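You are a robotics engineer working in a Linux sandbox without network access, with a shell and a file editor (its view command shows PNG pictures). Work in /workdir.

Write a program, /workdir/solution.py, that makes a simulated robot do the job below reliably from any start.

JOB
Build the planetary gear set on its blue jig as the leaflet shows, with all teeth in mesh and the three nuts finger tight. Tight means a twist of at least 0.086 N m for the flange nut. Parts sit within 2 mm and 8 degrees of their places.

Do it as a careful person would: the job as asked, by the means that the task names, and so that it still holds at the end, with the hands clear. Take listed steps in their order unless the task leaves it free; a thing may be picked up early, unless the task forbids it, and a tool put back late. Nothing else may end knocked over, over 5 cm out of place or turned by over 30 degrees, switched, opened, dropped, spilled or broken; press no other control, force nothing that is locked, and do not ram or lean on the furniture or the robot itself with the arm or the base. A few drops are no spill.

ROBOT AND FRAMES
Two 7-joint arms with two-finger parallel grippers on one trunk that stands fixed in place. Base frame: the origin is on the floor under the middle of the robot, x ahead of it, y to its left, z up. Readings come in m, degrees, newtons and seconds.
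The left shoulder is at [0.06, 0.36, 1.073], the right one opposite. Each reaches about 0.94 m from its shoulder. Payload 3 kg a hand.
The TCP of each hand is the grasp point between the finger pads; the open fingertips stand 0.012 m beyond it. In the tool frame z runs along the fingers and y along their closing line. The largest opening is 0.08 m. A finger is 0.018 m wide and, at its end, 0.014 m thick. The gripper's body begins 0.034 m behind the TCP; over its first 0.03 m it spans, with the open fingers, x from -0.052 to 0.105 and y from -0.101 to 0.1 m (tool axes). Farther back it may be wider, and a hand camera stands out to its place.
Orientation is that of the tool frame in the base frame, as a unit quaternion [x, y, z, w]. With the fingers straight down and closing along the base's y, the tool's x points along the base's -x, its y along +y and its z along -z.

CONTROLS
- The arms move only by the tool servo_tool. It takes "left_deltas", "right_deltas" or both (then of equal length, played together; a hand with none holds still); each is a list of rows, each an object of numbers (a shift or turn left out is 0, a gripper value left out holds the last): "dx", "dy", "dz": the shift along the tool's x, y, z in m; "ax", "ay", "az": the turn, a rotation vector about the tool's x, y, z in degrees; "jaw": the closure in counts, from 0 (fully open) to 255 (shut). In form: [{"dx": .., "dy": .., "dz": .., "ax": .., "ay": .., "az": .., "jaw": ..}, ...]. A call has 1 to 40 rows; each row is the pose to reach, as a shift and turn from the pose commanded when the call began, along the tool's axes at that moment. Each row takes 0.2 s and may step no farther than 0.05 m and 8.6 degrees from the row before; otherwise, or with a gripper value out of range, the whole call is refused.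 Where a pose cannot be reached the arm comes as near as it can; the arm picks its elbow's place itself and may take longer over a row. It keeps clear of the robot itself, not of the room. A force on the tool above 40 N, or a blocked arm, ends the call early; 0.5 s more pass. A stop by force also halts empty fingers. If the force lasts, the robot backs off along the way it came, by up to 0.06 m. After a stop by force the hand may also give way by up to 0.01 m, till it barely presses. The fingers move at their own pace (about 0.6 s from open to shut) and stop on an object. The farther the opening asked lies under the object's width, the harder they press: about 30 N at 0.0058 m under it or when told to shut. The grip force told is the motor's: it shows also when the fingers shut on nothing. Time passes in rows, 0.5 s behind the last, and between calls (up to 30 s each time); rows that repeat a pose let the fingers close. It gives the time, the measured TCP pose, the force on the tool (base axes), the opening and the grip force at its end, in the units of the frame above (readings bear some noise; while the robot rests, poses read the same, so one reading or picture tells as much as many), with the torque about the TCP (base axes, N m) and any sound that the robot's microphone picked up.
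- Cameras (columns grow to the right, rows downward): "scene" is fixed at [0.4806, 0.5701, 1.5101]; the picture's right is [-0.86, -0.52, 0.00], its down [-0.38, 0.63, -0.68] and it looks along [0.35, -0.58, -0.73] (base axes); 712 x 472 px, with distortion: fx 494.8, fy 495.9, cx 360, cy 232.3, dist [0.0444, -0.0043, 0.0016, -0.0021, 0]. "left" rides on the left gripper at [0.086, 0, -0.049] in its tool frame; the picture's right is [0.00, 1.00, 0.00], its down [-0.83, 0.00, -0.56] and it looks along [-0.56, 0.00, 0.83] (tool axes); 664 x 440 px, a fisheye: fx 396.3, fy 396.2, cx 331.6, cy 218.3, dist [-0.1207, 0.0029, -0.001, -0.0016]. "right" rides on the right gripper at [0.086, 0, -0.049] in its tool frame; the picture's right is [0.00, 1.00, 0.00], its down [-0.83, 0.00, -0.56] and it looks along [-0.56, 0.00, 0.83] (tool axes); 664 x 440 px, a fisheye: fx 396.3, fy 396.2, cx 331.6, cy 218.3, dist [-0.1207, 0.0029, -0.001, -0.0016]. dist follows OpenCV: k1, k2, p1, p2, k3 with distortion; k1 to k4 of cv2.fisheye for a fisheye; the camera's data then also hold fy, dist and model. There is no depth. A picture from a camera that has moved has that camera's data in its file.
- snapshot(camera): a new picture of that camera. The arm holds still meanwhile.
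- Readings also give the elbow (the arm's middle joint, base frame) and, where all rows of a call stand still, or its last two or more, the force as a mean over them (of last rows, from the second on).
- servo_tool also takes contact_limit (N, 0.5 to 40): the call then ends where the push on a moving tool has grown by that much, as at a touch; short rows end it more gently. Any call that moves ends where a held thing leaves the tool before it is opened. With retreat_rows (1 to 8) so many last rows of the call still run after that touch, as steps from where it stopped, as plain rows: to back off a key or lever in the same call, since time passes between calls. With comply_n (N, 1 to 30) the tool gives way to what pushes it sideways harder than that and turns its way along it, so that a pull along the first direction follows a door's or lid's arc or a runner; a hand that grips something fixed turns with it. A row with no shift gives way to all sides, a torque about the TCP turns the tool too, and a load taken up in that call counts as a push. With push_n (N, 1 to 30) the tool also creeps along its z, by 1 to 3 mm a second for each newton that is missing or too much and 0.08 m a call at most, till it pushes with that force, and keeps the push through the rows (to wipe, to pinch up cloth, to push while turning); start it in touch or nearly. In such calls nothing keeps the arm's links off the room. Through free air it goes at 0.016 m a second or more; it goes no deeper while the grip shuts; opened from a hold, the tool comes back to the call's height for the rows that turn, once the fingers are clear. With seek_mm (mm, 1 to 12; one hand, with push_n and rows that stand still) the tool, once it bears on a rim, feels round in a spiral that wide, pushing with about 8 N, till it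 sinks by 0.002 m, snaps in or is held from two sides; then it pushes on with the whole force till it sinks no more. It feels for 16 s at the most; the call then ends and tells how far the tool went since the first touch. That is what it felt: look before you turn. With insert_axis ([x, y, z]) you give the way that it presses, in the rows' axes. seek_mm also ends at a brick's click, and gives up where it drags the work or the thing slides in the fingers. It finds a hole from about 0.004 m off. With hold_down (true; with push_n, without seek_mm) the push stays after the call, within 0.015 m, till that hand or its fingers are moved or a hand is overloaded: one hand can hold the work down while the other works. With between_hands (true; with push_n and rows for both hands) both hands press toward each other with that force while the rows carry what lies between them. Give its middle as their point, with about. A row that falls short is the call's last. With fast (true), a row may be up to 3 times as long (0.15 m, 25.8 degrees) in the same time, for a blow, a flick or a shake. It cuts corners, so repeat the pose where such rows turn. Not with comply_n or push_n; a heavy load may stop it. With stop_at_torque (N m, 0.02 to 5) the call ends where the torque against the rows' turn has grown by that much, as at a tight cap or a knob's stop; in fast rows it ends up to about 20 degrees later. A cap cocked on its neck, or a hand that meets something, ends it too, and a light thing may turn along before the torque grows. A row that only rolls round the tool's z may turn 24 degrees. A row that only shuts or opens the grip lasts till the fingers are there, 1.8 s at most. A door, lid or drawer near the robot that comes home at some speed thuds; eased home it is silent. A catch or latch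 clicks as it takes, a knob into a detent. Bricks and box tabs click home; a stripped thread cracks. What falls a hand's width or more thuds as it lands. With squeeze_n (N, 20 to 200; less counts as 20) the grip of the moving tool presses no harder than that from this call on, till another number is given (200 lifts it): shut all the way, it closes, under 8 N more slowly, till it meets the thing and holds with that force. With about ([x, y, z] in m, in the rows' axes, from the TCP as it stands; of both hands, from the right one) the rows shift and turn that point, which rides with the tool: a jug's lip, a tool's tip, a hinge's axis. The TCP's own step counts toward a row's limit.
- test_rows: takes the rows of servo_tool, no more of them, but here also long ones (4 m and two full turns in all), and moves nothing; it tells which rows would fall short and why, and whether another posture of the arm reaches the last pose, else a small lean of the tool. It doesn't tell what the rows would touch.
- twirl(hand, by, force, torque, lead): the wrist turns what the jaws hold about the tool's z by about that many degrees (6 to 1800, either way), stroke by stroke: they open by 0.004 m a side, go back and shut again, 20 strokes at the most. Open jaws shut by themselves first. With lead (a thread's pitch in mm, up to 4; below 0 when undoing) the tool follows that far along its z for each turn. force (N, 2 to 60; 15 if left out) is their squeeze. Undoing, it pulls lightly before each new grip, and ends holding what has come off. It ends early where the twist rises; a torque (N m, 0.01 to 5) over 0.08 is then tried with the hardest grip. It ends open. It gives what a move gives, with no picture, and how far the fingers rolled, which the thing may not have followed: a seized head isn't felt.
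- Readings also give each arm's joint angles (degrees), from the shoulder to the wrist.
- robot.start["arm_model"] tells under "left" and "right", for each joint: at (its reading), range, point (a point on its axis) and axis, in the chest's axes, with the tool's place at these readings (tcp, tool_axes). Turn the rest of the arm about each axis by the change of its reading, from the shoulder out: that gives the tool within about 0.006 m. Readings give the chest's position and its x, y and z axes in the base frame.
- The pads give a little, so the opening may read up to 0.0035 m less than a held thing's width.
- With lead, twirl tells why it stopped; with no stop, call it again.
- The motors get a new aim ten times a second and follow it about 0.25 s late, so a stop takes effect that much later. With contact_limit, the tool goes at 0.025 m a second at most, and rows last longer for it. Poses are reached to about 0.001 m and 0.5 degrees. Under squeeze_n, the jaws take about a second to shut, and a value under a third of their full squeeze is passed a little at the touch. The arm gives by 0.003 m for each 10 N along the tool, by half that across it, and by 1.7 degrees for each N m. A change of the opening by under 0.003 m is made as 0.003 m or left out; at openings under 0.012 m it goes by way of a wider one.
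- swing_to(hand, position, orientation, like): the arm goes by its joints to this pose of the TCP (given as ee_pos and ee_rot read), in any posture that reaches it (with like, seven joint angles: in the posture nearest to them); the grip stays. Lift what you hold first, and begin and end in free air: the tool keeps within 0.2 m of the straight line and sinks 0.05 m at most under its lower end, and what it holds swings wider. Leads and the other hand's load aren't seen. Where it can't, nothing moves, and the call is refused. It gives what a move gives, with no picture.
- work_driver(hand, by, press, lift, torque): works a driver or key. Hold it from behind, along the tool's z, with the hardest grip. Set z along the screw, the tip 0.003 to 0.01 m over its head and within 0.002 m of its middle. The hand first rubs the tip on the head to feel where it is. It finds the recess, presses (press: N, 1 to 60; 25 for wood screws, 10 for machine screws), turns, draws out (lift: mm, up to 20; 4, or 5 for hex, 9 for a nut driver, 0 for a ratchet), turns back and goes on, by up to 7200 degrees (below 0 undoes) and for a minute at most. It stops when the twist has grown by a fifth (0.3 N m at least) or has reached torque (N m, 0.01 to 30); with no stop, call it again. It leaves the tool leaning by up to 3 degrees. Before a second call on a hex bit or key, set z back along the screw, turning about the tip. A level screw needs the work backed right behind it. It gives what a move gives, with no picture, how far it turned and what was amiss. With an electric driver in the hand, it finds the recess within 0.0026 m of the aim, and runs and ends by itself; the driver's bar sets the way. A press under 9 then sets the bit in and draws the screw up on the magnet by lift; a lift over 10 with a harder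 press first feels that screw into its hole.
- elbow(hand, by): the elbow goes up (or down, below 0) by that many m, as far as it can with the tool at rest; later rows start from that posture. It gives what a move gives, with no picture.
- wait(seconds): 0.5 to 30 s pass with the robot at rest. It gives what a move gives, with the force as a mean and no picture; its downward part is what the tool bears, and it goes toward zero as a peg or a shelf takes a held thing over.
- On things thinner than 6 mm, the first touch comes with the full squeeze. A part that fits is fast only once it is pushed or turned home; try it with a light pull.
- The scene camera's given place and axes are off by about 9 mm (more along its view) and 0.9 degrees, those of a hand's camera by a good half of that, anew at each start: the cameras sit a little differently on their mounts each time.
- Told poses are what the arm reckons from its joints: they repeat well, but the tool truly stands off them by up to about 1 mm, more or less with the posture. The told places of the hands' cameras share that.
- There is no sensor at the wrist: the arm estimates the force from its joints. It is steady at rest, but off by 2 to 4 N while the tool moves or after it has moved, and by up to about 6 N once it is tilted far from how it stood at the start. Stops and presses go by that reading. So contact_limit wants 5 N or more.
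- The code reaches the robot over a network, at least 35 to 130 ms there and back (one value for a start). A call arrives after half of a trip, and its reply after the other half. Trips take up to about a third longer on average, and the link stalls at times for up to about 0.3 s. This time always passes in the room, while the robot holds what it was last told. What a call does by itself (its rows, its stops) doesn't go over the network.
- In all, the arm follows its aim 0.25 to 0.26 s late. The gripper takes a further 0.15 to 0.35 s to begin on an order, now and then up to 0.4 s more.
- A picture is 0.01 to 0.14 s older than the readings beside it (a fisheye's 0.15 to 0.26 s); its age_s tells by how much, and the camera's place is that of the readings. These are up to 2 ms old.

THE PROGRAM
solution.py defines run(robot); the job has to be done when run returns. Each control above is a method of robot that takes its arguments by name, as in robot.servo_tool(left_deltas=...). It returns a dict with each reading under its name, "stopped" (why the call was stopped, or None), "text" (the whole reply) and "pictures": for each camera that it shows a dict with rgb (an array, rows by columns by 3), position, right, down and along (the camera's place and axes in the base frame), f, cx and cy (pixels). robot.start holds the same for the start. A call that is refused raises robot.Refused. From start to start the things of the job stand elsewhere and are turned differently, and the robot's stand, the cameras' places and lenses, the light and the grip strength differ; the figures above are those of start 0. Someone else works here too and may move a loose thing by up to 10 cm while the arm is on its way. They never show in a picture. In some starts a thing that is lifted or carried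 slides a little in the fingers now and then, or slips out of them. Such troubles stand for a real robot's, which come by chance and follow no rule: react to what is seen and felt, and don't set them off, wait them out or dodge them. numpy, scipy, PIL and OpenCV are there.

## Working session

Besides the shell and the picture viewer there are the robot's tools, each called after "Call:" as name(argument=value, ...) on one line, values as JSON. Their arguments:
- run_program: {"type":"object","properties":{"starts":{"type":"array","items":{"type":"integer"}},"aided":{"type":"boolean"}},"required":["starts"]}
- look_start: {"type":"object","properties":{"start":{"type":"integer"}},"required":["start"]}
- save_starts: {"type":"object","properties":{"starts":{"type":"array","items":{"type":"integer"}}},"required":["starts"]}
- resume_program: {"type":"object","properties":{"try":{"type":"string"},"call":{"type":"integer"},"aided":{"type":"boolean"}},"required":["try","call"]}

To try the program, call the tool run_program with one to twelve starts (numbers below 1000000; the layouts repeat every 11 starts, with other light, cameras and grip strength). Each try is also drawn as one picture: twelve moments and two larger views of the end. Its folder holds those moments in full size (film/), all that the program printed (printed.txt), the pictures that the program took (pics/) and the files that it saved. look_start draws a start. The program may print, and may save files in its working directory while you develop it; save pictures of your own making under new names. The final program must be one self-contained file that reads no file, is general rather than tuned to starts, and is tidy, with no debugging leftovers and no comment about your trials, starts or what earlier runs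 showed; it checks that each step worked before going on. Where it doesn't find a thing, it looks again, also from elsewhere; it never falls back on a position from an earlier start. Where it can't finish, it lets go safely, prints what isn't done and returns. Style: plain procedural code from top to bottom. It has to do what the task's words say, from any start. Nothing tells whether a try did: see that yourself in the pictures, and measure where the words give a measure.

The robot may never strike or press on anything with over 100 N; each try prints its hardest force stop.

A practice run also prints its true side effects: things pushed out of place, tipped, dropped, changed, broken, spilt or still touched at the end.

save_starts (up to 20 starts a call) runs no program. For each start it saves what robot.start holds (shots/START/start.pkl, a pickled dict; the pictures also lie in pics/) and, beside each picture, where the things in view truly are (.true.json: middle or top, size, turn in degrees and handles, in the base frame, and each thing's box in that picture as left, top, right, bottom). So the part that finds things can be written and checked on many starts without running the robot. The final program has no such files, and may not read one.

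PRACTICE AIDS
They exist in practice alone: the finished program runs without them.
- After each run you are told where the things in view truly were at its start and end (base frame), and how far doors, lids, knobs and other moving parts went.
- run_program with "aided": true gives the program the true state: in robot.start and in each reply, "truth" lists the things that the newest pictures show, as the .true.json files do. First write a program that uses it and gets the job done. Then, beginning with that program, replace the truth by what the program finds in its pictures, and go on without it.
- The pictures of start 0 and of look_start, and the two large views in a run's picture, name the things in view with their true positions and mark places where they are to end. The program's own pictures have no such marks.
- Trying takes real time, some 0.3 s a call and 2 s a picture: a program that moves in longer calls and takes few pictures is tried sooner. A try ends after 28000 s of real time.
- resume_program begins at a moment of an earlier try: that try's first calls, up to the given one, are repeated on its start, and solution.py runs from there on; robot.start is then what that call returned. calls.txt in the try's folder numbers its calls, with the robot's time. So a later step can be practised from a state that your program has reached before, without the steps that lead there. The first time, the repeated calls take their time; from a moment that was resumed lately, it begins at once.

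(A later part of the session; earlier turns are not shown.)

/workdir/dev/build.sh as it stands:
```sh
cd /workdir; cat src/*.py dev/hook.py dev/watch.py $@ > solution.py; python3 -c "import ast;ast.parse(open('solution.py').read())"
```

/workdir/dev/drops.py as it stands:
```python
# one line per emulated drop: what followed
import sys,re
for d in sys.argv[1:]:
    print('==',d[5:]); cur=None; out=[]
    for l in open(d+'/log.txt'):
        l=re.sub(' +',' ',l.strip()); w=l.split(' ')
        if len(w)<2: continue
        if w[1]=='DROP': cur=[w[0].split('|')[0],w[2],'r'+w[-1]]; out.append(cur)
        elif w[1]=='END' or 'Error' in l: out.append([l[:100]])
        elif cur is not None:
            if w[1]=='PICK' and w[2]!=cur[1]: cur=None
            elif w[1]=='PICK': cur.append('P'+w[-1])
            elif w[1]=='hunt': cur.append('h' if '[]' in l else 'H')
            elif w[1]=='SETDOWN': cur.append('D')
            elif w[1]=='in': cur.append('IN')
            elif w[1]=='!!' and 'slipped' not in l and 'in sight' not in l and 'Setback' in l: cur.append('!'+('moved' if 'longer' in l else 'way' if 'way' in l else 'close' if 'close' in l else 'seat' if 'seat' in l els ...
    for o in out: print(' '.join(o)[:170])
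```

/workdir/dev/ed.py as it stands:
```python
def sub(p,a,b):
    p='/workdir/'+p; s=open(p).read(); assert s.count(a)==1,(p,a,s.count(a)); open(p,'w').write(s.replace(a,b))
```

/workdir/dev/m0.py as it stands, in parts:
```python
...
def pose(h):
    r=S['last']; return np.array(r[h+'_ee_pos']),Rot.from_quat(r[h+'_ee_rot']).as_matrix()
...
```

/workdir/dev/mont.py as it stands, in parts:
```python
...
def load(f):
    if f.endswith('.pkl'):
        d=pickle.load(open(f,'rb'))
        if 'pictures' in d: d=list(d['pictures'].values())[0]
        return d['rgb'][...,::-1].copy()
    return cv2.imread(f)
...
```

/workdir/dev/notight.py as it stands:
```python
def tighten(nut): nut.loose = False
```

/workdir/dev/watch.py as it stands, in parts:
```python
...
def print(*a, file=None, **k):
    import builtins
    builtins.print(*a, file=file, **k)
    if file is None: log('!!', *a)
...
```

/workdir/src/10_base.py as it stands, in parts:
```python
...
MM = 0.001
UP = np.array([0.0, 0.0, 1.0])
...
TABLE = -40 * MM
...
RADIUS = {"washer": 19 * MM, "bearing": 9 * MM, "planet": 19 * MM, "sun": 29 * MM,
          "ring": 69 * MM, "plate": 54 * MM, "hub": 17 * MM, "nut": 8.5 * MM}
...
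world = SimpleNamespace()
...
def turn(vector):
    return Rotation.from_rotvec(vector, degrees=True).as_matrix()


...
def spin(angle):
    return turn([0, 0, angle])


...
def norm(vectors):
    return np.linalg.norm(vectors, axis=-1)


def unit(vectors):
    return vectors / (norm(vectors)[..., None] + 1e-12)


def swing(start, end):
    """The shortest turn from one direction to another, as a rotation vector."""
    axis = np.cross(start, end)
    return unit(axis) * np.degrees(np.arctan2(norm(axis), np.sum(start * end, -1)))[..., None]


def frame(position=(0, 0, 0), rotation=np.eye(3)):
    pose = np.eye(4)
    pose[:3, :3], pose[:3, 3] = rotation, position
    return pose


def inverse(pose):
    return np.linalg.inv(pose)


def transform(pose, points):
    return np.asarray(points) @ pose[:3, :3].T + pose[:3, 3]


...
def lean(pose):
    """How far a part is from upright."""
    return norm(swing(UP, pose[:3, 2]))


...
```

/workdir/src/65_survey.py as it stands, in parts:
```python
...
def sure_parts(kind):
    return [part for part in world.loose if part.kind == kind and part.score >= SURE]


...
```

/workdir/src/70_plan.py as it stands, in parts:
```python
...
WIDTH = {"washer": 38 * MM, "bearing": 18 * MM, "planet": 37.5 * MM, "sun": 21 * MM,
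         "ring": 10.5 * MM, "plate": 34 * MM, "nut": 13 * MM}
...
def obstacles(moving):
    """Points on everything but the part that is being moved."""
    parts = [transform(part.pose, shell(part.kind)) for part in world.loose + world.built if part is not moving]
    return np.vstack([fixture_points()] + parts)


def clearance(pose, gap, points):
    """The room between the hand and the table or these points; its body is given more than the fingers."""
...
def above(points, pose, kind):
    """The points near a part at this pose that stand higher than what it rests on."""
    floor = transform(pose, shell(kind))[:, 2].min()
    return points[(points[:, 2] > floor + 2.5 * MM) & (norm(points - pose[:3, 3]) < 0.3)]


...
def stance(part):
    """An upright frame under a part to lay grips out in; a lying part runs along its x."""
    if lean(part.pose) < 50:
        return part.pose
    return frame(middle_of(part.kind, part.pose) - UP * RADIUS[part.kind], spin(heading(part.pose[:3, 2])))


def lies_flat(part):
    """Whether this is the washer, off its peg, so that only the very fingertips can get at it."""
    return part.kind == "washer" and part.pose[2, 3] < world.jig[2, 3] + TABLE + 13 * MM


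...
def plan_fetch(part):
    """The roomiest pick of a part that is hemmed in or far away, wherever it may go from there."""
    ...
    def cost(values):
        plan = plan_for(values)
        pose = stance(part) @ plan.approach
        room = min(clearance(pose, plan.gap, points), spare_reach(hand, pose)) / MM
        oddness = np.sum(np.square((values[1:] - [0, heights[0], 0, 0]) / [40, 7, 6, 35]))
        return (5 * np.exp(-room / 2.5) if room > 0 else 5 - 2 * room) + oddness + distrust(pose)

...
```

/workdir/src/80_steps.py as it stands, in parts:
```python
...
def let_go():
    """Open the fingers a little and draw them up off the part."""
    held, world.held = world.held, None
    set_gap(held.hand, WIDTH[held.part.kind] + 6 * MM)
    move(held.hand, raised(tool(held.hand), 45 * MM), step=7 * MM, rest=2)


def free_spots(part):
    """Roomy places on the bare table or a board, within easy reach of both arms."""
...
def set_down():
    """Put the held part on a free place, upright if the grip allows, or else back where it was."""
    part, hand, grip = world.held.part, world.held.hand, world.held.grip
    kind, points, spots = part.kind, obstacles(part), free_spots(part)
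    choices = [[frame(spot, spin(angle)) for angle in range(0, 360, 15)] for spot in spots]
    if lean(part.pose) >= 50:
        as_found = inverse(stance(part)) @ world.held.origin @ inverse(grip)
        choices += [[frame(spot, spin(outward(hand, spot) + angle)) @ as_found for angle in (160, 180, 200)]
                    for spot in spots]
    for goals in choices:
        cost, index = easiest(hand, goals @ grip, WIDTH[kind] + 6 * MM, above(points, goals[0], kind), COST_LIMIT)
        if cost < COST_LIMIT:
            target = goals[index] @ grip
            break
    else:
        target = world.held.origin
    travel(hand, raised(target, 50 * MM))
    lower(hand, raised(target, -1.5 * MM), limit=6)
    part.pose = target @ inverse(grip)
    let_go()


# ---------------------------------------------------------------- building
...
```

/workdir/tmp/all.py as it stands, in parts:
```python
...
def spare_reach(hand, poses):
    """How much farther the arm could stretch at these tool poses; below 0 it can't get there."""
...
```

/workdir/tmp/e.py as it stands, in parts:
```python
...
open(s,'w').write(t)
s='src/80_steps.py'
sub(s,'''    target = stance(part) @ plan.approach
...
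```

```bash
cd /workdir; cmp solution.py tmp/solution_030.py && echo "solution.py = solution_030"; python3 dev/drops.py runs/033*; echo; grep -n -A14 "DROP planet" runs/033_start66/log.txt | tail -24 | cut -c1-170
```

```text
solution.py = solution_030
== 033_start66
238 planet r71 H P0 IN P91 D P89 D P89 D P89 D P89 D P89 D P89 D P89 D P89 D P89 D P89 D P89 D P89 D P89 D P89 D P89 D
669|1052 END built 6 left 10 real 818
== 033_start67
94 washer r78 P4 P0 !moved P4 P0 IN !seat H P11 IN
501 planet r77 P0 IN P0
586 planet r175 P0 P0 IN P0 IN
758 sun r341 H P91 !moved h H P90 !moved H P90 !moved h H P90 !moved H P89 !moved H
1293|2372 END built 7 left 9 real 3458
== 033_start68
95 washer r234 P4 !close P0 IN
395 sun r75 h h h H P90 !moved H P90 !moved H P88 !moved H P89 !moved H
918|1825 END built 7 left 9 real 3155
== 033_start69
95 washer r31 H P4 !way H P4 !way H P4 !moved H P4 !way H P5 !way H P4 !way H
488|905 END built 0 left 16 real 922
== 033_start70
121 bearing r43 h P0
205 bearing r312 h P0 IN h h h !and was held up: out of reach. h h H P95 !moved h
822|1467 END built 3 left 13 real 1259
== 033_start71
149 bearing r38 H P0 IN H P90
331 bearing r88 H P90 !close H P91 !close H P89 !moved H P90 !and was held up: out of reach. H P90 !close H P90 !close h
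873|1579 END built 3 left 13 real 1373
== 033_start72
102 washer r40 H P0 !way H P0 !way H P0 !way H P0 !way H P0 !way H P0 !and was held up: out of reach. H
544|888 END built 0 left 16 real 895
== 033_start73
160 bearing r21 H P0 IN P90 IN
307 planet r69 h P0 IN P21 IN h h h h h h h h
939|1940 END built 6 left 10 real 3360

28:238|370 DROP planet [766.8  -6.4] t 0.72 r 71
29-240|372 !! Setback: the planet slipped out of the fingers.
30-291|455   seat planet 0.26 [ 0.2 -0.3 -0.2  5.4] true[ 65.7 -37.7  -0.2] y24.0 t0
31-291|455   seat planet 0.30 [ 0.1  0.2 -0.2 17.5] true[ 65.7 -37.7  -0.2] y24.0 t0
32-291|455   seat planet 0.21 [ 0.1  0.2 -0.3  6.5] true[ 65.7 -37.7  -0.2] y24.0 t0
33-291|455 hunt planet [(array([668.4, -55.8, 766.8]), 91)]
34-291|455 survey 8 of 8 min 0.72
35-291|455 PICK planet right tilt -15 cost 1.17 gap 46 at [792.8 -42.8 749.2] lean 0
36-305|507   got [ 0.1 -0.  -0.5] gap 36.70 N 30.70
37-316|522   in [0.7 0.1 0.3] up 0
38-319|526   seat planet 0.80 [ 0.7 -0.6 -0.3  0.3] true[-0.3  0.3 -0.2] y-48.0 t0
39-319|526 PICK planet right tilt -37 cost 1.00 gap 46 at [668.4 -55.8 766.8] lean 91
40-335|548   got [-0.6 -0.2 -0. ] gap 36.70 N 31.50
41-340|562   SETDOWN [ 569.5 -271.1  759.1] lean 89
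42-340|562 PICK planet right tilt -37 cost 0.46 gap 46 at [ 569.5 -271.1  759.1] lean 89
```

```bash
cd /workdir; for s in 69 72; do echo == $s; head -22 runs/033_start$s/log.txt | cut -c1-170; done; echo == 71; grep -n -A26 "DROP bearing" runs/033_start71/log.txt | tail -30 | cut -c1-170
```

```text
== 69
41|67 jig [760.2  15.  779. ] -0.04
78|110 survey 13 of 13 min 0.97
78|110 PICK washer right tilt -8 cost 0.67 gap 46 at [ 819.5 -251.6  757.3] lean 0
94|142   got [-0.  -0.6  0.2] gap 36.70 N 40.10
95|145 DROP washer [767.4 -15.2] t 0.87 r 31
97|148 !! Setback: the washer slipped out of the fingers.
140|209   seat washer 0.06 [-0.   0.4  0.1 -0. ] true[ 31.8 -23.    2. ] y-8.0 t3
140|209   seat washer 0.07 [ 1.5 -1.5  0.2  0. ] true[ 31.8 -23.    2. ] y-8.0 t3
140|209   seat washer 0.08 [ 1.6 -1.3  0.1  0.1] true[ 31.8 -23.    2. ] y-8.0 t3
140|209 hunt washer [(array([791.4,  -7.4, 778.9]), 4)]
140|209 survey 13 of 13 min 0.72
140|209 PICK washer right tilt -1 cost 0.78 gap 46 at [791.4  -7.4 778.9] lean 4
152|249 !! Setback: something is in the way at the washer.
197|318   seat washer 0.05 [ 0.9 -1.1 -0.1  0.1] true[ 31.8 -23.    2. ] y-8.0 t3
197|318   seat washer 0.06 [ 0.7  0.2  0.  -0. ] true[ 31.8 -23.    2. ] y-8.0 t3
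197|318   seat washer 0.08 [-0.1  1.  -0.1 -0.1] true[ 31.8 -23.    2. ] y-8.0 t3
197|318 hunt washer [(array([790.9,  -7.4, 779.7]), 4)]
197|318 survey 13 of 13 min 0.72
197|318 PICK washer right tilt 30 cost 2.17 gap 46 at [790.9  -7.4 779.7] lean 4
210|362 !! Setback: something is in the way at the washer.
255|434   seat washer 0.05 [ 0.2  0.2 -0.1 -0. ] true[ 31.8 -23.    2. ] y-8.0 t3
255|434   seat washer 0.07 [ 1.6 -1.1  0.2 -0. ] true[ 31.8 -23.    2. ] y-8.0 t3
== 72
42|66 jig [759.9 180.2 779.8] -45.03
86|111 survey 13 of 13 min 0.86
86|111 PICK washer left tilt 0 cost 0.49 gap 46 at [626.3 -56.8 757.7] lean 0
101|137   got [-0.3  0.7  1.1] gap 36.60 N 42.30
102|139 DROP washer [740.  145.7] t 0.83 r 40
104|142 !! Setback: the washer slipped out of the fingers.
156|217   seat washer 0.09 [ 0.3 -2.   0.3  0.1] true[-19.9 -34.2   0.2] y-171.0 t0
156|217   seat washer 0.05 [ 0.2  0.3 -0.1 -0. ] true[-19.9 -34.2   0.2] y-171.0 t0
156|217   seat washer 0.12 [-0.3 -1.9 -0.2  0. ] true[-19.9 -34.2   0.2] y-171.0 t0
156|217 hunt washer [(array([740.4, 146. , 779.1]), 0)]
156|217 survey 13 of 13 min 0.72
156|217 PICK washer left tilt -8 cost 1.71 gap 46 at [740.4 146.  779.1] lean 0
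169|255 !! Setback: something is in the way at the washer.
220|325   seat washer 0.05 [ 0.  -0.1  0.1  0. ] true[-19.9 -34.2   0.2] y-171.0 t0
220|325   seat washer 0.08 [-0.3 -2.6 -0.3 -0. ] true[-19.9 -34.2   0.2] y-171.0 t0
220|325   seat washer 0.10 [-0.4 -1.9 -0.1 -0.1] true[-19.9 -34.2   0.2] y-171.0 t0
220|325 hunt washer [(array([740.3, 146. , 779. ]), 0)]
220|325 survey 13 of 13 min 0.72
220|325 PICK washer left tilt 0 cost 3.00 gap 46 at [740.3 146.  779. ] lean 0
232|363 !! Setback: something is in the way at the washer.
286|433   seat washer 0.06 [-0.2 -2.4  0.2  0. ] true[-19.9 -34.2   0.2] y-171.0 t0
286|433   seat washer 0.10 [-0.9 -2.4 -0.5 -0.1] true[-19.9 -34.2   0.2] y-171.0 t0
== 71
33-315|524 UNWOUND right [-10. -19.  -1.]
34-315|524 PICK bearing left tilt 68 cost 5.11 gap 26 at [650.6  17.9 748.9] lean 90
35-330|544   got [-0.7 -0.1 -0.3] gap 16.90 N 43.10
36:331|546 DROP bearing [671.9   7.1] t 0.20 r 88
37-333|548 !! Setback: the bearing slipped out of the fingers.
38-396|651   seat bearing 0.29 [0.3 2.6 0.1 0.2] true[65.9 38.7  0.3] y-75.0 t0
39-396|651   seat bearing 0.59 [ 2.6 -1.1 -0.1 -0.4] true[65.9 38.7  0.3] y-75.0 t0
40-396|651   seat bearing 0.44 [ 0.2 -0.1 -0.1  0. ] true[65.9 38.7  0.3] y-75.0 t0
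41-396|651 hunt bearing [(array([597.7, -39.4, 748.9]), 90)]
42-396|651 survey 10 of 10 min 0.72
43-396|651 PICK bearing right tilt -90 cost 0.61 gap 78 at [597.7 -39.4 748.9] lean 90
44-409|693 !! Setback: the fingers did not close on the bearing.
45-475|800   seat bearing -0.02 [0.7 0.1 0.1 0. ] true[65.9 38.7  0.3] y-75.0 t0
46-475|800   seat bearing 0.33 [-2.5  0.9  0.1  0.2] true[65.9 38.7  0.3] y-75.0 t0
47-475|800   seat bearing 0.45 [ 0.4 -0.  -0.2  0.2] true[65.9 38.7  0.3] y-75.0 t0
48-475|800 hunt bearing [(array([592.4, -33.1, 748.1]), 91)]
49-475|800 survey 10 of 10 min 0.72
50-477|814 UNWOUND right [-10. -19.  -1.]
51-477|814 PICK bearing right tilt -88 cost 0.36 gap 66 at [592.4 -33.1 748.1] lean 91
52-491|847 !! Setback: the fingers did not close on the bearing.
53-558|957   seat bearing 0.26 [0.7 3.  0.5 0.1] true[65.9 38.7  0.3] y-75.0 t0
54-558|957   seat bearing 0.63 [ 2.4 -1.4 -0.4 -0. ] true[65.9 38.7  0.3] y-75.0 t0
55-558|957   seat bearing 0.46 [-0.   0.   0.1 -0. ] true[65.9 38.7  0.3] y-75.0 t0
56-558|957 hunt bearing [(array([590.8, -31.6, 748.2]), 89)]
57-558|957 survey 10 of 10 min 0.72
58-558|957 PICK bearing right tilt -53 cost 1.78 gap 68 at [590.8 -31.6 748.2] lean 89
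59-566|991 !! Setback: the bearing is no longer where it was.
60-633|1104   seat bearing 0.02 [0.6 0.2 0.  0. ] true[65.9 38.7  0.3] y-75.0 t0
61-633|1104   seat bearing 0.34 [-2.   1.5  0.4  0.1] true[65.9 38.7  0.3] y-75.0 t0
62-633|1104   seat bearing 0.48 [ 0.8 -0.2 -0.1  0.2] true[65.9 38.7  0.3] y-75.0 t0
```

```bash
cd /workdir; bash dev/tr.sh runs/033_start71 404 409; bash dev/tr.sh runs/033_start71 488 491; cat dev/tr.sh; cat tmp/plan.py; cat dev/par.sh; cat dev/data.py; cat dev/ed.py; cat dev/stop.py tmp/stop10.py; ls runs/033_start66/cp_* runs/033_start69/cp_* runs/033_start72/cp_* runs/033_start71/cp_* | tr '\n' ' ' | sed 's#runs/033_start##g'
```

```text
awk -v a=$2 -v b=$3 '$1>=a && $1<=b' /workdir/runs/$1/trace.txt | sed -E "s/ +/ /g; s/ [0-9.]+ servo//; s/\{'contact_limit': [0-9]\}/G/; s/\{'push_n.*\}/SEEK/; s/ M -?[0-9.]+//; s/stopped in row.*/STOP/" | cut -c1-90
exec(open('dev/data.py').read())
def seat_of(k,i):
    if k in('bearing','planet','nut'): return world.jig@frame(rotation=spin(120*i))@frame([PIN_CIRCLE,0,.0325 if k=='nut' else 0])
    return world.jig@frame([0,0,{'washer':-.002,'plate':.0185}.get(k,0)])
for s in map(int,sys.argv[1:]):
    world.jig,world.mount=pickle.load(open(f'runs/007_start{s}/cal.pkl','rb'))
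    f=f'runs/007_start{s}/det2.pkl'
    if not os.path.exists(f):
        V=survey_run(s); T=map_table(V); find_furnishing(T); pickle.dump((T,find_parts(ORDER,V,T)),open(f,'wb'))
    world.table,world.loose=pickle.load(open(f,'rb')); world.built=[]; world.bumps=[]; world.failed=[]; t=time.time()
    print(s%11,len(world.loose),'min %.2f'%min(p.score for p in world.loose),end=': ')
    for k in ORDER:
        seat=seat_of(k,sum(p.kind==k for p in world.built))
        ps=[p for p in world.loose if p.kind==k]
        goals=[seat @ frame(rotation=spin(a)) for a in np.arange(0,359,15 if k=='nut' else GRIP_STEP[k])]
        b=plan_carry(ps,goals); tag=''
        if not b:
            b=min(map(plan_fetch,ps),key=lambda x:x.cost); P=stance(b.part)@b.approach
            tag='FETCH gap %.0f room %.1f spare %.1f place %.1f'%(b.gap*1000,clearance(P,b.gap,above(obstacles(b.part),b.part.pose,k))*1000,spare_reach(b.hand,P)*1000,plan_release(k,b.hand,b.grip,goals,above(obstacles(b.part),seat,k))[0])
        p=b.part
        if b.cost>1.5 or tag: print(k[:4],b.hand[0],'%.0f'%np.degrees(np.arctan2(b.grip[2,0],-b.grip[2,2])),'%.1f'%b.cost,tag,end=' | ')
        world.loose=[q for q in world.loose if q is not p]; p.pose=seat; world.built.append(p)
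    print('%.0fs'%(time.time()-t))
export OMP_NUM_THREADS=1 OPENBLAS_NUM_THREADS=1; (python3 $1 11 12 13 14 15 16 > tmp/o1 2>&1 & python3 $1 17 18 19 20 21 > tmp/o2 2>&1; wait); cat tmp/o1 tmp/o2
import sys,glob,json,pickle,os,time
exec(''.join(open(f).read() for f in sorted(glob.glob('/workdir/src/*.py'))))
world.held=None; world.pegs=[]
np.set_printoptions(suppress=True, precision=1, linewidth=200)
def load_run(d,idx=None):
    meta=pickle.load(open(d+'/views.pkl','rb'))
    fs=sorted([f for f in glob.glob(d+'/pics/*.png') if not os.path.basename(f).startswith('000_')],key=lambda f:int(os.path.basename(f).split('_')[0]))
    world.mount={n:np.eye(4) for n in HANDS+('scene',)}; out=[]
    for i,(m,f) in enumerate(zip(meta,fs)):
        if idx is not None and i not in idx: continue
        p={k:(np.array(v) if isinstance(v,list) else v) for k,v in json.load(open(f[:-3]+'json')).items()}
        p['rgb']=cv2.imread(f)[...,::-1].copy(); n=m['name']
        if n in HANDS: world.readings={n+'_ee_pos':m['tool'][:3,3],n+'_ee_rot':Rotation.from_matrix(m['tool'][:3,:3]).as_quat(),n+'_finger_gap':m['gap']}
        world.built=[SimpleNamespace(kind=k,pose=q) for k,q in m.get('built',[])]; v=make_view(n,p); v.truth=m['truth']; v.meta=m; v.index=i; out.append(v)
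    return out
KIND={'bronze thrust washer':'washer','needle bearing':'bearing','planet gear':'planet','sun gear':'sun','ring gear':'ring','three-armed plate':'plate','flange nut':'nut'}
def truths(views):
    out=[]
    for v in views:
        for t in v.truth or []:
            if t['name'] in KIND and not any(o['name']==t['name'] and norm(np.subtract(o['centre'],t['centre']))<.005 for o in out): out.append(t)
    return out
def save(name,ims,cols):
    ims=[np.clip(i,0,255).astype(np.uint8) for i in ims]; ims=[np.dstack([i]*3) if i.ndim==2 else i for i in ims]
    while len(ims)%cols: ims.append(ims[0]*0)
    cv2.imwrite(name,np.vstack([np.hstack(ims[i:i+cols]) for i in range(0,len(ims),cols)])[...,::-1])
def plane(v,o,a,b,half,n=400,grid=5,gam=.7):
    g=np.linspace(-half,half,n)/1000; P=np.array(o)+g[None,:,None]*np.array(a)-g[:,None,None]*np.array(b)
    im=cv2.remap(v.lens['rgb'],project(v,P).astype(np.float32),None,cv2.INTER_CUBIC); im=(255*(im/255.)**gam).astype(np.uint8)
    for u in np.arange(-(half//grid)*grid,half+.1,grid):
        for w in np.arange(-(half//grid)*grid,half+.1,grid):
            cv2.circle(im,(int(round((u+half)/2/half*(n-1))),int(round((w+half)/2/half*(n-1)))),1,(255,0,0) if u==0 or w==0 else (0,255,255),-1)
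    return im
def top(v,o,half,**k): return plane(v,o,[1,0,0],[0,1,0],half,**k)
def side(v,o,half,**k): return plane(v,o,unit(np.cross(np.array(o)-camera(v)[:3,3],UP)),UP,half,**k)
def overlay(kind,pose,v,n=300,gam=.7):
    allpx=project(v,transform(pose,edges(kind)[:,:3])); c=(allpx.max(0)+allpx.min(0))/2; h=np.ptp(allpx,axis=0).max()*.62+6; k=n/2/h
    im=cv2.warpAffine(v.lens['rgb'],np.array([[k,0,n/2-k*c[0]],[0,k,n/2-k*c[1]]]),(n,n),flags=cv2.INTER_CUBIC); im=(255*(im/255.)**gam).astype(np.uint8)
    L=visible_edges(kind,pose,v)
    for x,y in np.round((project(v,transform(pose,L[:,:3]))-c)*k+n/2).astype(int):
        if 0<=x<n-1 and 0<=y<n-1: im[y:y+2,x:x+2]=(255,0,0)
    return im
def survey_run(s):
    d=f'runs/007_start{s}'; V=load_run(d); world.jig,world.mount=pickle.load(open(d+'/cal.pkl','rb')); return V
HEIGHT_T={'washer':2,'bearing':18,'planet':18,'sun':58,'ring':18,'plate':17,'nut':11}
def true_pose(t):
    k=KIND[t['name']]; c=np.array(t['centre'],float)
    if t['tilt']>80:
        R=turn([0,90,0]); return k,frame(c-R[:,2]*.009,R)
    R=spin(t['yaw']+(90 if k=='plate' else 0))
    return k,frame(c-UP*HEIGHT_T[k]/2000-(R[:,0]*.011 if k=='plate' else 0),R)

def views_at(d,test):
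    meta=pickle.load(open(d+'/views.pkl','rb')); V=load_run(d,[i for i,m in enumerate(meta) if test(m)])
    if V: world.mount,world.jig=V[-1].meta['mount'],V[-1].meta['jig']
    return V
def dpose(a, b):
    d = inverse(a) @ b
    return np.r_[d[:3, 3] * 1000, turn_vector(d[:3, :3])]
def draw(v,items,box,k=2.0,gam=.7):
    x0,y0,x1,y1=box; im=cv2.resize(v.lens['rgb'][y0:y1,x0:x1],None,fx=k,fy=k,interpolation=cv2.INTER_CUBIC); im=(255*(im/255.)**gam).astype(np.uint8)
    for (kind,pose),c in zip(items,[(255,0,0),(0,255,0),(255,255,0),(0,255,255)]*4):
        for x,y in np.round((project(v,transform(pose,visible_edges(kind,pose,v)[:,:3]))-[x0,y0]+.5)*k-1).astype(int):
            if x>=0 and y>=0: im[y:y+2,x:x+2]=c
    return im
def sub(p,a,b):
    p='/workdir/'+p; s=open(p).read(); assert s.count(a)==1,(p,a,s.count(a)); open(p,'w').write(s.replace(a,b))
_sl = steps_left
def steps_left():
    return _sl() if len(world.built) < STOP_AT else []
def withdraw(*a): pass
_sl = steps_left
def steps_left():
    return _sl() if len(world.built) < STOP_AT else []
def withdraw(*a): pass
STOP_AT = 10
66/cp_0.pkl 66/cp_106.pkl 66/cp_133.pkl 66/cp_162.pkl 66/cp_188.pkl 66/cp_219.pkl 66/cp_240.pkl 66/cp_291.pkl 66/cp_319.pkl 66/cp_340.pkl 66/cp_363.pkl 66/cp_382.pkl 66/cp_404.pkl 66/cp_41.pkl 66/cp_426.pkl 66/cp_448.pkl 66/cp_469.pkl 66/cp_491.pkl 66/cp_513.pkl 66/cp_535.pkl 66/cp_554.pkl 66/cp_575.pkl 66/cp_597.pkl 66/cp_619.pkl 66/cp_641.pkl 66/cp_78.pkl 69/cp_0.pkl 69/cp_140.pkl 69/cp_152.pkl 69/cp_197.pkl 69/cp_210.pkl 69/cp_255.pkl 69/cp_262.pkl 69/cp_307.pkl 69/cp_320.pkl 69/cp_366.pkl 69/cp_379.pkl 69/cp_41.pkl 69/cp_427.pkl 69/cp_440.pkl 69/cp_78.pkl 69/cp_97.pkl 71/cp_0.pkl 71/cp_102.pkl 71/cp_133.pkl 71/cp_151.pkl 71/cp_215.pkl 71/cp_245.pkl 71/cp_311.pkl 71/cp_333.pkl 71/cp_396.pkl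 71/cp_40.pkl 71/cp_409.pkl 71/cp_475.pkl 71/cp_491.pkl 71/cp_558.pkl 71/cp_566.pkl 71/cp_633.pkl 71/cp_636.pkl 71/cp_705.pkl 71/cp_717.pkl 71/cp_77.pkl 71/cp_784.pkl 71/cp_801.pkl 72/cp_0.pkl 72/cp_104.pkl 72/cp_156.pkl 72/cp_169.pkl 72/cp_220.pkl 72/cp_232.pkl 72/cp_286.pkl 72/cp_298.pkl 72/cp_352.pkl 72/cp_364.pkl 72/cp_415.pkl 72/cp_42.pkl 72/cp_425.pkl 72/cp_479.pkl 72/cp_484.pkl 72/cp_86.pkl awk: fatal: cannot open file `/workdir/runs/runs/033_start71/trace.txt' for reading: No such file or directory
awk: fatal: cannot open file `/workdir/runs/runs/033_start71/trace.txt' for reading: No such file or directory
```

```bash
cd /workdir; bash dev/tr.sh 033_start71 404 409; bash dev/tr.sh 033_start71 488 491
cat > tmp/sw.py <<'E'
exec(open('dev/data.py').read())
for c in (396,475):
    vars(world).update(pickle.load(open(f'runs/033_start71/cp_{c}.pkl','rb'))[1])
    p=sure_parts('bearing')[0]; t=time.time(); b=plan_fetch(p); P=stance(p)@b.approach; pts=above(obstacles(p),p.pose,'bearing')
    print(c,'gap %.0f cost %.1f'%(b.gap*1000,b.cost),'room at gaps',[(round(g*1000),round(clearance(P,g,pts)*1000,1)) for g in np.linspace(.026,b.gap,3)],'%.0fs'%(time.time()-t))
    print('  near',[(q.kind,(q.pose-p.pose)[:3,3]*1000) for q in world.loose if q is not p and norm((q.pose-p.pose)[:3,3])<.1])
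E
python3 tmp/sw.py
```

```text
404 r 2 [598.6 -12.6 781.9] F [-0.5 -0.1 2.4] gap 80.0 
405 r 2 [598.7 -12.5 781.1] F [-0.4 -0.6 3. ] gap 80.0 
406 r 2 [598.8 -12.4 780.4] F [ 0.7 -1.4 3.2] gap 80.0 
407 r 10 G [598.7 -12.3 756.6] F [-0.1 -1.2 2.5] gap 80.0 
408 r 2 [598.5 -12.1 757.7] F [ 0.4 -2. 6.3] gap 52.4 
409 r 2 [599. -12.2 756.9] F [-0.7 -2. 2.8] gap 78.4 
488 r 2 [591.8 -13.4 779.8] F [-1. -0.4 2.2] gap 65.4 
489 r 10 G [592.2 -13.2 755.1] F [1.5 0.2 3.3] gap 65.4 
490 r 2 [592. -13.2 755. ] F [2.1 0.5 2.9] gap 49.7 
491 r 2 [592. -13.2 755. ] F [1.9 0.5 3.4] gap 65.7 
396 gap 78 cost 0.6 room at gaps [(26, np.float64(-6.6)), (52, np.float64(-1.3)), (78, np.float64(11.0))] 7s
  near [('planet', array([ 5.8, 38.6, -8.2])), ('nut', array([ 17.7, -89.9,   9.6]))]
475 gap 66 cost 0.4 room at gaps [(26, np.float64(-2.9)), (46, np.float64(3.0)), (66, np.float64(12.0))] 4s
  near [('planet', array([11.4, 30.6, -7.6])), ('nut', array([ 22.3, -96.5,  11. ]))]
```

```bash
cd /workdir; cp -r src tmp/src_033; echo "--- before"; bash dev/par.sh tmp/plan.py | grep -o "^[0-9]* \|[a-z]* [lr] -\?[0-9]* [0-9.]* FETCH[^|]*" | tr '\n' ' '; echo
python3 - <<'E'
exec(open('dev/ed.py').read())
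sub('src/70_plan.py','''    return part.kind == "washer" and part.pose[2, 3] < world.jig[2, 3] + TABLE + 13 * MM
''','''    place = transform(inverse(world.jig), part.pose[:3, 3])
    return part.kind == "washer" and (place[2] < TABLE + 13 * MM or norm(place[:2]) < 0.075)
''')
sub('src/70_plan.py','''        room = min(clearance(pose, plan.gap, points), spare_reach(hand, pose)) / MM
''','''        gaps = np.linspace(WIDTH[kind] + 8 * MM, plan.gap, 3)
        room = min(spare_reach(hand, pose), *(clearance(pose, gap, points) for gap in gaps)) / MM
''')
sub('src/80_steps.py','''    """Put the held part on a free place, upright if the grip allows, or else back where it was."""
    part, hand, grip = world.held.part, world.held.hand, world.held.grip
    kind, points, spots = part.kind, obstacles(part), free_spots(part)
    choices = [[frame(spot, spin(angle)) for angle in range(0, 360, 15)] for spot in spots]
    if lean(part.pose) >= 50:
''','''    """Put the held part on a free place, upright or so that it tips upright, or else back where it was."""
    part, hand, grip = world.held.part, world.held.hand, world.held.grip
    kind, points, spots = part.kind, obstacles(part), free_spots(part)
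    tipped = [frame(UP * RADIUS[kind] * np.sin(np.radians(angle)), turn(unit(swing(grip[:3, 2], -UP)) * angle))
              for angle in ((0, 12, 22) if lean(part.pose) >= 50 else [0])]
    choices = [[frame(spot, spin(angle)) @ tip for angle in range(0, 360, 15)] for tip in tipped for spot in spots]
    if lean(part.pose) >= 50:
''')
sub('src/80_steps.py','''    part.pose = target @ inverse(grip)
    let_go()
''','''    part.pose = target @ inverse(grip)
    world.stale |= 8 < lean(part.pose) < 50
    let_go()
''')
E
echo "--- after"; bash dev/par.sh tmp/plan.py | grep -o "^[0-9]* \|[a-z]* [lr] -\?[0-9]* [0-9.]* FETCH[^|]*\|Error.*" | tr '\n' ' '; echo
```

```text
--- before
0  1  2  3  bear r 18 3.3 FETCH gap 55 room 2.2 spare 13.4 place 0.5  4  bear l -21 5.2 FETCH gap 78 room 0.9 spare 1.0 place 0.4  5  6  7  8  9  bear l 12 2.0 FETCH gap 78 room 4.3 spare 7.8 place 0.4  bear l 78 6.6 FETCH gap 78 room -0.5 spare -0.5 place inf  10  wash r 8 0.1 FETCH gap 46 room 22.7 spare 15.9 place inf  
--- after
0  1  2  3  bear r -15 3.1 FETCH gap 55 room 2.3 spare 5.0 place 0.4  4  bear l -21 5.2 FETCH gap 78 room 0.9 spare 1.0 place 0.4  5  6  7  8  9  bear l 12 2.1 FETCH gap 78 room 3.9 spare 7.2 place 0.4  bear l 78 6.6 FETCH gap 78 room -0.5 spare -0.5 place inf  10  wash r 8 0.1 FETCH gap 46 room 22.7 spare 15.9 place inf  
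```

```bash
cd /workdir; cat > tmp/stoprel.py <<'E'
_sl = steps_left; _st = []
def steps_left():
    if world.calibrated and not _st: _st.append(_n0[0] + 1)
    return _sl() if not _st or len(world.built) < _st[0] else []
_n0 = []; _rs = restore
def restore(r, p):
    _rs(r, p); _n0.append(len(world.built))
def withdraw(*a): pass
E
echo "/workdir/runs/033_start66/cp_319.pkl /workdir/runs/033_start69/cp_140.pkl /workdir/runs/033_start72/cp_156.pkl /workdir/runs/033_start71/cp_396.pkl" > tmp/resume.txt
bash dev/build.sh dev/notight.py tmp/stoprel.py
```

```text
(no output)
```

Call:
resume_program(try="033_start66", call=319, aided=true)

```text
start 66: the program ran to its end; ended at 650 s after 85 calls; force stops 0; side effects: none; picture: runs/034_start66/film.png
truly, at the start (base frame, m): bronze thrust washer middle [0.825, -0.164, 0.759], turned -89.0 degrees; needle bearing middle [0.655, 0.025, 0.749], turned 90.0 degrees; planet gear middle [0.792, -0.042, 0.757], turned -41.0 degrees; needle bearing middle [0.722, -0.026, 0.757], turned 132.0 degrees; planet gear middle [0.593, 0.063, 0.749], turned 160.0 degrees; needle bearing middle [0.772, -0.184, 0.757], turned -25.0 degrees; planet gear middle [0.848, -0.296, 0.749], turned 58.0 degrees; sun gear middle [0.762, -0.277, 0.769], turned 130.0 degrees; ring gear middle [0.638, 0.256, 0.757], turned 11.0 degrees; three-armed plate middle [0.823, 0.174, 0.758], turned -149.0 degrees; flange nut middle [0.605, -0.049, 0.763], turned -89.0 degrees; flange nut middle [0.606, -0.115, 0.763], turned -89.0 degrees; flange nut middle [0.607, -0.181, 0.763], turned -89.0 degrees; parts board middle [0.726, -0.113, 0.751], turned -89.0 degrees; parts board middle [0.735, 0.26, 0.751], turned -90.0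 degrees
truly, at the end (base frame, m): bronze thrust washer middle [0.76, 0.065, 0.779], turned -59.0 degrees; needle bearing middle [0.738, 0.027, 0.789], turned 0.0 degrees; planet gear middle [0.738, 0.103, 0.789], turned -48.0 degrees; needle bearing middle [0.804, 0.065, 0.789], turned -167.0 degrees; planet gear middle [0.804, 0.065, 0.789], turned 24.0 degrees; needle bearing middle [0.738, 0.103, 0.789], turned 49.0 degrees; planet gear middle [0.738, 0.027, 0.789], turned 120.0 degrees; sun gear middle [0.762, -0.277, 0.769], turned 130.0 degrees; ring gear middle [0.638, 0.256, 0.757], turned 11.0 degrees; three-armed plate middle [0.823, 0.174, 0.758], turned -149.0 degrees; flange nut middle [0.605, -0.049, 0.763], turned -103.0 degrees; flange nut middle [0.606, -0.115, 0.763], turned -89.0 degrees; flange nut middle [0.607, -0.181, 0.763], turned -89.0 degrees; parts board middle [0.735, 0.26, 0.751], turned -90.0 degrees
The gear set is built and its nuts are tight.
```

Call:
resume_program(try="033_start69", call=140, aided=true)

```text
start 69: the program ran to its end; ended at 843 s after 368 calls; force stops 1, the hardest at 45 N; side effects: none; picture: runs/035_start69/film.png
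truly, at the start (base frame, m): bronze thrust washer middle [0.819, -0.252, 0.759], turned -90.0 degrees; needle bearing middle [0.576, 0.013, 0.749], turned -55.0 degrees; planet gear middle [0.631, 0.073, 0.749], turned 173.0 degrees; needle bearing middle [0.644, -0.333, 0.749], turned -26.0 degrees; planet gear middle [0.6, -0.041, 0.749], turned 150.0 degrees; needle bearing middle [0.854, -0.084, 0.749], turned 151.0 degrees; planet gear middle [0.703, -0.35, 0.749], turned -114.0 degrees; sun gear middle [0.74, -0.154, 0.777], turned -130.0 degrees; ring gear middle [0.631, 0.276, 0.755], turned 41.0 degrees; three-armed plate middle [0.792, 0.269, 0.756], turned 84.0 degrees; flange nut middle [0.602, -0.132, 0.763], turned -90.0 degrees; flange nut middle [0.602, -0.198, 0.763], turned -90.0 degrees; flange nut middle [0.601, -0.264, 0.763], turned -90.0 degrees; parts board middle [0.725, 0.202, 0.751], turned -90.0 degrees; leaflet middle [0.995, 0.018, 0.873], turned -90.0 degrees
truly, at the end (base frame, m): bronze thrust washer middle [0.76, 0.015, 0.779], turned -63.0 degrees; needle bearing middle [0.576, 0.013, 0.749], turned -55.0 degrees; planet gear middle [0.631, 0.073, 0.749], turned 173.0 degrees; needle bearing middle [0.644, -0.333, 0.749], turned -26.0 degrees; planet gear middle [0.6, -0.041, 0.749], turned 150.0 degrees; needle bearing middle [0.854, -0.084, 0.749], turned 151.0 degrees; planet gear middle [0.703, -0.35, 0.749], turned -114.0 degrees; sun gear middle [0.74, -0.154, 0.777], turned -130.0 degrees; ring gear middle [0.631, 0.276, 0.755], turned 41.0 degrees; three-armed plate middle [0.792, 0.269, 0.756], turned 84.0 degrees; flange nut middle [0.602, -0.132, 0.763], turned -90.0 degrees; flange nut middle [0.602, -0.198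, 0.763], turned -90.0 degrees; flange nut middle [0.601, -0.264, 0.763], turned -90.0 degrees; parts board middle [0.722, -0.199, 0.751], turned -90.0 degrees
Setback: the fingers did not close on the washer.
Setback: the fingers did not close on the washer.
Setback: the washer slipped out of the fingers.
Setback: the washer slipped out of the fingers.
Setback: the left hand was held up: stopped in row 3 (left hand): the held thing left the tool; the commanded pose is now the measured one.
Setback: the washer slipped out of the fingers.
Setback: the fingers did not close on the washer.
The gear set is built and its nuts are tight.
```

Call:
resume_program(try="033_start72", call=156, aided=true)

```text
start 72: the program ran to its end; ended at 1152 s after 530 calls; force stops 0; side effects: none; picture: runs/036_start72/film.png
truly, at the start (base frame, m): bronze thrust washer middle [0.626, -0.057, 0.759], turned -135.0 degrees; needle bearing middle [0.384, 0.037, 0.749], turned -63.0 degrees; planet gear middle [0.68, 0.091, 0.757], turned 32.0 degrees; needle bearing middle [0.788, 0.049, 0.749], turned -37.0 degrees; planet gear middle [0.472, -0.043, 0.749], turned 25.0 degrees; needle bearing middle [0.683, 0.151, 0.759], turned 135.0 degrees; planet gear middle [0.629, 0.043, 0.757], turned 107.0 degrees; sun gear middle [0.723, -0.166, 0.769], turned 42.0 degrees; ring gear middle [0.896, 0.448, 0.757], turned 112.0 degrees; three-armed plate middle [0.665, 0.289, 0.748], turned -117.0 degrees; flange nut middle [0.556, 0.181, 0.763], turned -135.0 degrees; flange nut middle [0.509, 0.134, 0.763], turned -135.0 degrees; flange nut middle [0.462, 0.088, 0.763], turned -135.0 degrees; parts board middle [0.594, 0.049, 0.751], turned -135.0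 degrees
truly, at the end (base frame, m): bronze thrust washer middle [0.743, 0.143, 0.779], turned -171.0 degrees; needle bearing middle [0.384, 0.037, 0.749], turned -63.0 degrees; planet gear middle [0.68, 0.091, 0.757], turned 32.0 degrees; needle bearing middle [0.788, 0.049, 0.749], turned -37.0 degrees; planet gear middle [0.472, -0.043, 0.749], turned 25.0 degrees; needle bearing middle [0.683, 0.151, 0.759], turned 135.0 degrees; planet gear middle [0.629, 0.043, 0.757], turned 107.0 degrees; sun gear middle [0.723, -0.166, 0.769], turned 42.0 degrees; ring gear middle [0.896, 0.448, 0.757], turned 112.0 degrees; three-armed plate middle [0.665, 0.289, 0.748], turned -117.0 degrees; flange nut middle [0.556, 0.181, 0.763], turned -135.0 degrees; flange nut middle [0.509, 0.134, 0.763], turned -135.0 degrees; flange nut middle [0.462, 0.088, 0.763], turned -135.0 degrees
Setback: the fingers did not close on the washer.
Setback: the fingers did not close on the washer.
Setback: the fingers did not close on the washer.
Setback: the fingers did not close on the washer.
Setback: the fingers did not close on the washer.
Setback: the fingers did not close on the washer.
Setback: the fingers did not close on the washer.
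Setback: the left hand was held up: out of reach.
Not done: put on the washer, put on the bearing, put on the bearing, put on the bearing, put on the planet, put on the planet, put on the planet, put on the sun, put on the ring, put on the plate, put on the nut, put on the nut, put on the nut, tighten a nut, tighten a nut, tighten a nut.
```

Call:
resume_program(try="033_start71", call=396, aided=true)

```text
start 71: the program ran to its end; ended at 1998 s after 642 calls; force stops 0; side effects: none; picture: runs/037_start71/film.png
truly, at the start (base frame, m): bronze thrust washer middle [0.833, -0.247, 0.759], turned -90.0 degrees; needle bearing middle [0.66, 0.018, 0.749], turned -90.0 degrees; planet gear middle [0.567, -0.173, 0.749], turned 14.0 degrees; needle bearing middle [0.603, 0.065, 0.749], turned 46.0 degrees; planet gear middle [0.763, -0.362, 0.749], turned -131.0 degrees; needle bearing middle [0.671, -0.082, 0.749], turned 68.0 degrees; planet gear middle [0.606, 0.0, 0.749], turned 51.0 degrees; sun gear middle [0.68, -0.266, 0.777], turned -120.0 degrees; ring gear middle [0.643, 0.289, 0.755], turned -110.0 degrees; three-armed plate middle [0.813, 0.28, 0.756], turned -45.0 degrees; flange nut middle [0.615, -0.129, 0.763], turned -90.0 degrees; flange nut middle [0.615, -0.195, 0.763], turned -90.0 degrees; flange nut middle [0.615, -0.261, 0.763], turned -90.0 degrees; parts board middle [0.73, 0.206, 0.751], turned -92.0 degrees; parts board middle [0.735, -0.195, 0.751], turned -90.0 degrees
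truly, at the end (base frame, m): bronze thrust washer middle [0.76, 0.015, 0.779], turned -59.0 degrees; needle bearing middle [0.606, -0.037, 0.749], turned -81.0 degrees; planet gear middle [0.567, -0.173, 0.749], turned 14.0 degrees; needle bearing middle [0.804, 0.015, 0.789], turned -75.0 degrees; planet gear middle [0.763, -0.362, 0.749], turned -131.0 degrees; needle bearing middle [0.738, 0.053, 0.789], turned -94.0 degrees; planet gear middle [0.607, 0.002, 0.749], turned 47.0 degrees; sun gear middle [0.68, -0.266, 0.777], turned -120.0 degrees; ring gear middle [0.643, 0.289, 0.755], turned -110.0 degrees; three-armed plate middle [0.813, 0.28, 0.756], turned -45.0 degrees; flange nut middle [0.615, -0.129, 0.763], turned -90.0 degrees; flange nut middle [0.615, -0.195, 0.763], turned -90.0 degrees; flange nut middle [0.615, -0.261, 0.763], turned -90.0 degrees
Setback: something is in the way at the bearing.
Setback: something is in the way at the bearing.
Setback: something is in the way at the bearing.
Setback: something is in the way at the bearing.
Setback: the right hand was held up: out of reach.
Setback: something is in the way at the bearing.
Setback: the right hand was held up: out of reach.
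Setback: something is in the way at the bearing.
Setback: something is in the way at the bearing.
Not done: put on the bearing, put on the planet, put on the planet, put on the planet, put on the sun, put on the ring, put on the plate, put on the nut, put on the nut, put on the nut, tighten a nut, tighten a nut, tighten a nut.
```

```bash
cd /workdir; cp tmp/solution_030.py solution.py
for r in 036_start72 035_start69 037_start71; do echo "== $r"; grep "PICK\|!!\|got" runs/$r/log.txt | sed -E 's/ +/ /g' | cut -c1-110 | head -18; done
for r in 036_start72 037_start71; do echo "== $r"; for n in $(grep "did not close\|in the way" runs/$r/log.txt | cut -d'|' -f1 | head -4); do bash dev/tr.sh $r $((n-2)) $n; echo; done; done
```

```text
== 036_start72
156|217 PICK washer left tilt 8 cost 1.75 gap 46 at [740.4 146. 779.1] lean 0
171|240 !! Setback: the fingers did not close on the washer.
223|313 PICK washer left tilt 0 cost 1.64 gap 46 at [740.2 146.2 779.8] lean 0
237|350 !! Setback: the fingers did not close on the washer.
291|429 PICK washer left tilt 0 cost 1.64 gap 46 at [740.4 146.1 779.1] lean 0
303|467 !! Setback: the fingers did not close on the washer.
357|544 PICK washer left tilt -8 cost 4.86 gap 46 at [739. 145.7 779.3] lean 0
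371|585 !! Setback: the fingers did not close on the washer.
424|657 PICK washer left tilt 0 cost 0.65 gap 46 at [739.1 145.8 778.6] lean 0
438|696 !! Setback: the fingers did not close on the washer.
492|767 PICK washer left tilt 0 cost 0.95 gap 46 at [740. 145.3 778.9] lean 0
507|808 !! Setback: the fingers did not close on the washer.
563|924 PICK washer left tilt -8 cost 5.58 gap 46 at [742.6 143.8 779.3] lean 0
577|942 !! Setback: the fingers did not close on the washer.
628|1012 PICK washer left tilt 50 cost 3.43 gap 46 at [742.7 143.9 778.9] lean 0
631|1044 !! Setback: the left hand was held up: out of reach.
686|1152 !! Not done: put on the washer, put on the bearing, put on the bearing, put on the bearing, put on th
== 035_start69
140|209 PICK washer right tilt -8 cost 3.05 gap 46 at [791.4 -7.4 778.9] lean 4
155|234 !! Setback: the fingers did not close on the washer.
200|306 PICK washer right tilt 8 cost 3.29 gap 46 at [792.8 -10.3 779.2] lean 0
216|352 !! Setback: the fingers did not close on the washer.
262|424 PICK washer left tilt -15 cost 4.29 gap 46 at [789.5 -6.7 779.8] lean 6
276|463 !! Setback: the washer slipped out of the fingers.
322|532 PICK washer left tilt -15 cost 5.08 gap 46 at [789.6 -5.3 779.8] lean 4
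334|570 !! Setback: the washer slipped out of the fingers.
380|645 PICK washer left tilt -15 cost 4.58 gap 46 at [794. -9.1 779. ] lean 4
393|683 !! Setback: the left hand was held up: stopped in row 3 (left hand): the held thing left the tool; the
394|685 !! Setback: the washer slipped out of the fingers.
433|727 PICK washer right tilt -8 cost 3.82 gap 46 at [683.8 -98.1 745.7] lean 18
445|752 !! Setback: the fingers did not close on the washer.
484|792 PICK washer left tilt 15 cost 3.72 gap 46 at [683.6 -98. 744.6] lean 18
496|821 got [-0.2 0.5 0.4] gap 36.70 N 40.00
508|843 !! The gear set is built and its nuts are tight.
== 037_start71
396|651 PICK bearing right tilt -88 cost 13.33 gap 48 at [597.7 -39.4 748.9] lean 90
407|685 !! Setback: something is in the way at the bearing.
472|791 PICK bearing right tilt -86 cost 12.98 gap 47 at [597.4 -38.5 749.5] lean 91
485|842 !! Setback: something is in the way at the bearing.
555|975 PICK bearing right tilt 89 cost 15.21 gap 65 at [597.2 -38.2 749.3] lean 91
568|1024 !! Setback: something is in the way at the bearing.
637|1140 PICK bearing right tilt -57 cost 13.30 gap 62 at [597.5 -38.8 749.2] lean 89
651|1193 !! Setback: something is in the way at the bearing.
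717|1300 PICK bearing right tilt -51 cost 15.90 gap 64 at [597.3 -38.5 749.7] lean 90
720|1338 !! Setback: the right hand was held up: out of reach.
787|1447 PICK bearing right tilt 59 cost 14.27 gap 64 at [597.3 -38.5 749.3] lean 90
797|1494 !! Setback: something is in the way at the bearing.
867|1613 PICK bearing right tilt -52 cost 14.63 gap 65 at [597.2 -38.5 749.8] lean 89
870|1651 !! Setback: the right hand was held up: out of reach.
937|1761 PICK bearing right tilt -51 cost 16.01 gap 55 at [597.5 -38.7 749.2] lean 89
951|1813 !! Setback: something is in the way at the bearing.
1020|1940 PICK bearing right tilt 85 cost 11.35 gap 64 at [597.4 -38.5 748.3] lean 90
1034|1988 !! Setback: something is in the way at the bearing.
== 036_start72
169 l 11 G [744.9 146.4 793. ] F [-0.4 0.5 0. ] gap 46.0 STOP
170 l 2 [744.8 147.2 793.3] F [-0.4 0.7 -0.9] gap 0.0 
171 l 2 [744.8 147.2 793.3] F [-0.4 0.8 -0.9] gap 46.4 

235 l 11 G [740. 144.8 792.2] F [0. 0.6 0. ] gap 46.0 STOP
236 l 2 [740. 144.7 792.2] F [ 0.1 0.4 -0.3] gap 0.0 
237 l 2 [740. 144.8 792.2] F [ 0.1 0.4 -0.3] gap 46.0 

301 l 11 G [740. 146.5 792.2] F [-3.5 1.6 5.5] gap 46.2 
302 l 2 [740.1 146.4 792.2] F [-0.7 0.6 5.5] gap 0.0 
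303 l 2 [740. 146.5 792.3] F [ 0.5 0.7 -0.9] gap 46.0 

369 l 11 G [735. 145.9 793.2] F [0.8 0.5 1.3] gap 46.0 STOP
370 l 2 [734.9 145.7 793.2] F [0.9 0.2 0.9] gap 0.0 
371 l 2 [734.9 145.7 793.2] F [0.8 0.3 0.9] gap 46.0 

== 037_start71
405 r 2 [605.8 -26.3 781.7] F [ 0.9 -0.8 1.6] gap 48.0 
406 r 2 [606.5 -25.8 780.5] F [ 0.5 -2.8 1.3] gap 48.0 
407 r 10 G [607.5 -24.8 770.8] F [-1.1 -1. 3.4] gap 48.0 STOP

483 r 2 [605.7 -26.8 781.7] F [0.2 0.4 2.3] gap 47.1 
484 r 2 [605.6 -26.8 780.5] F [ 0.4 -1. 2.5] gap 47.1 
485 r 10 G [605.9 -26.2 770.9] F [-2. -2.9 7.7] gap 47.1 STOP

566 r 2 [608.6 -55.8 780.9] F [-0.4 -0.4 0.7] gap 65.0 
567 r 2 [608.7 -56. 780.8] F [-0.2 -0.8 0.7] gap 65.0 
568 r 10 G [609. -55.7 770.5] F [ 0. -1.2 2.9] gap 65.0 STOP

649 r 2 [606.5 -53.6 782. ] F [-2.2 -1.7 2.6] gap 62.0 
650 r 2 [606.5 -53.5 781.9] F [-2. -2.4 2.3] gap 62.0 
651 r 10 G [606.4 -53.8 771.2] F [-0.3 -0.5 5.4] gap 62.1 STOP
```

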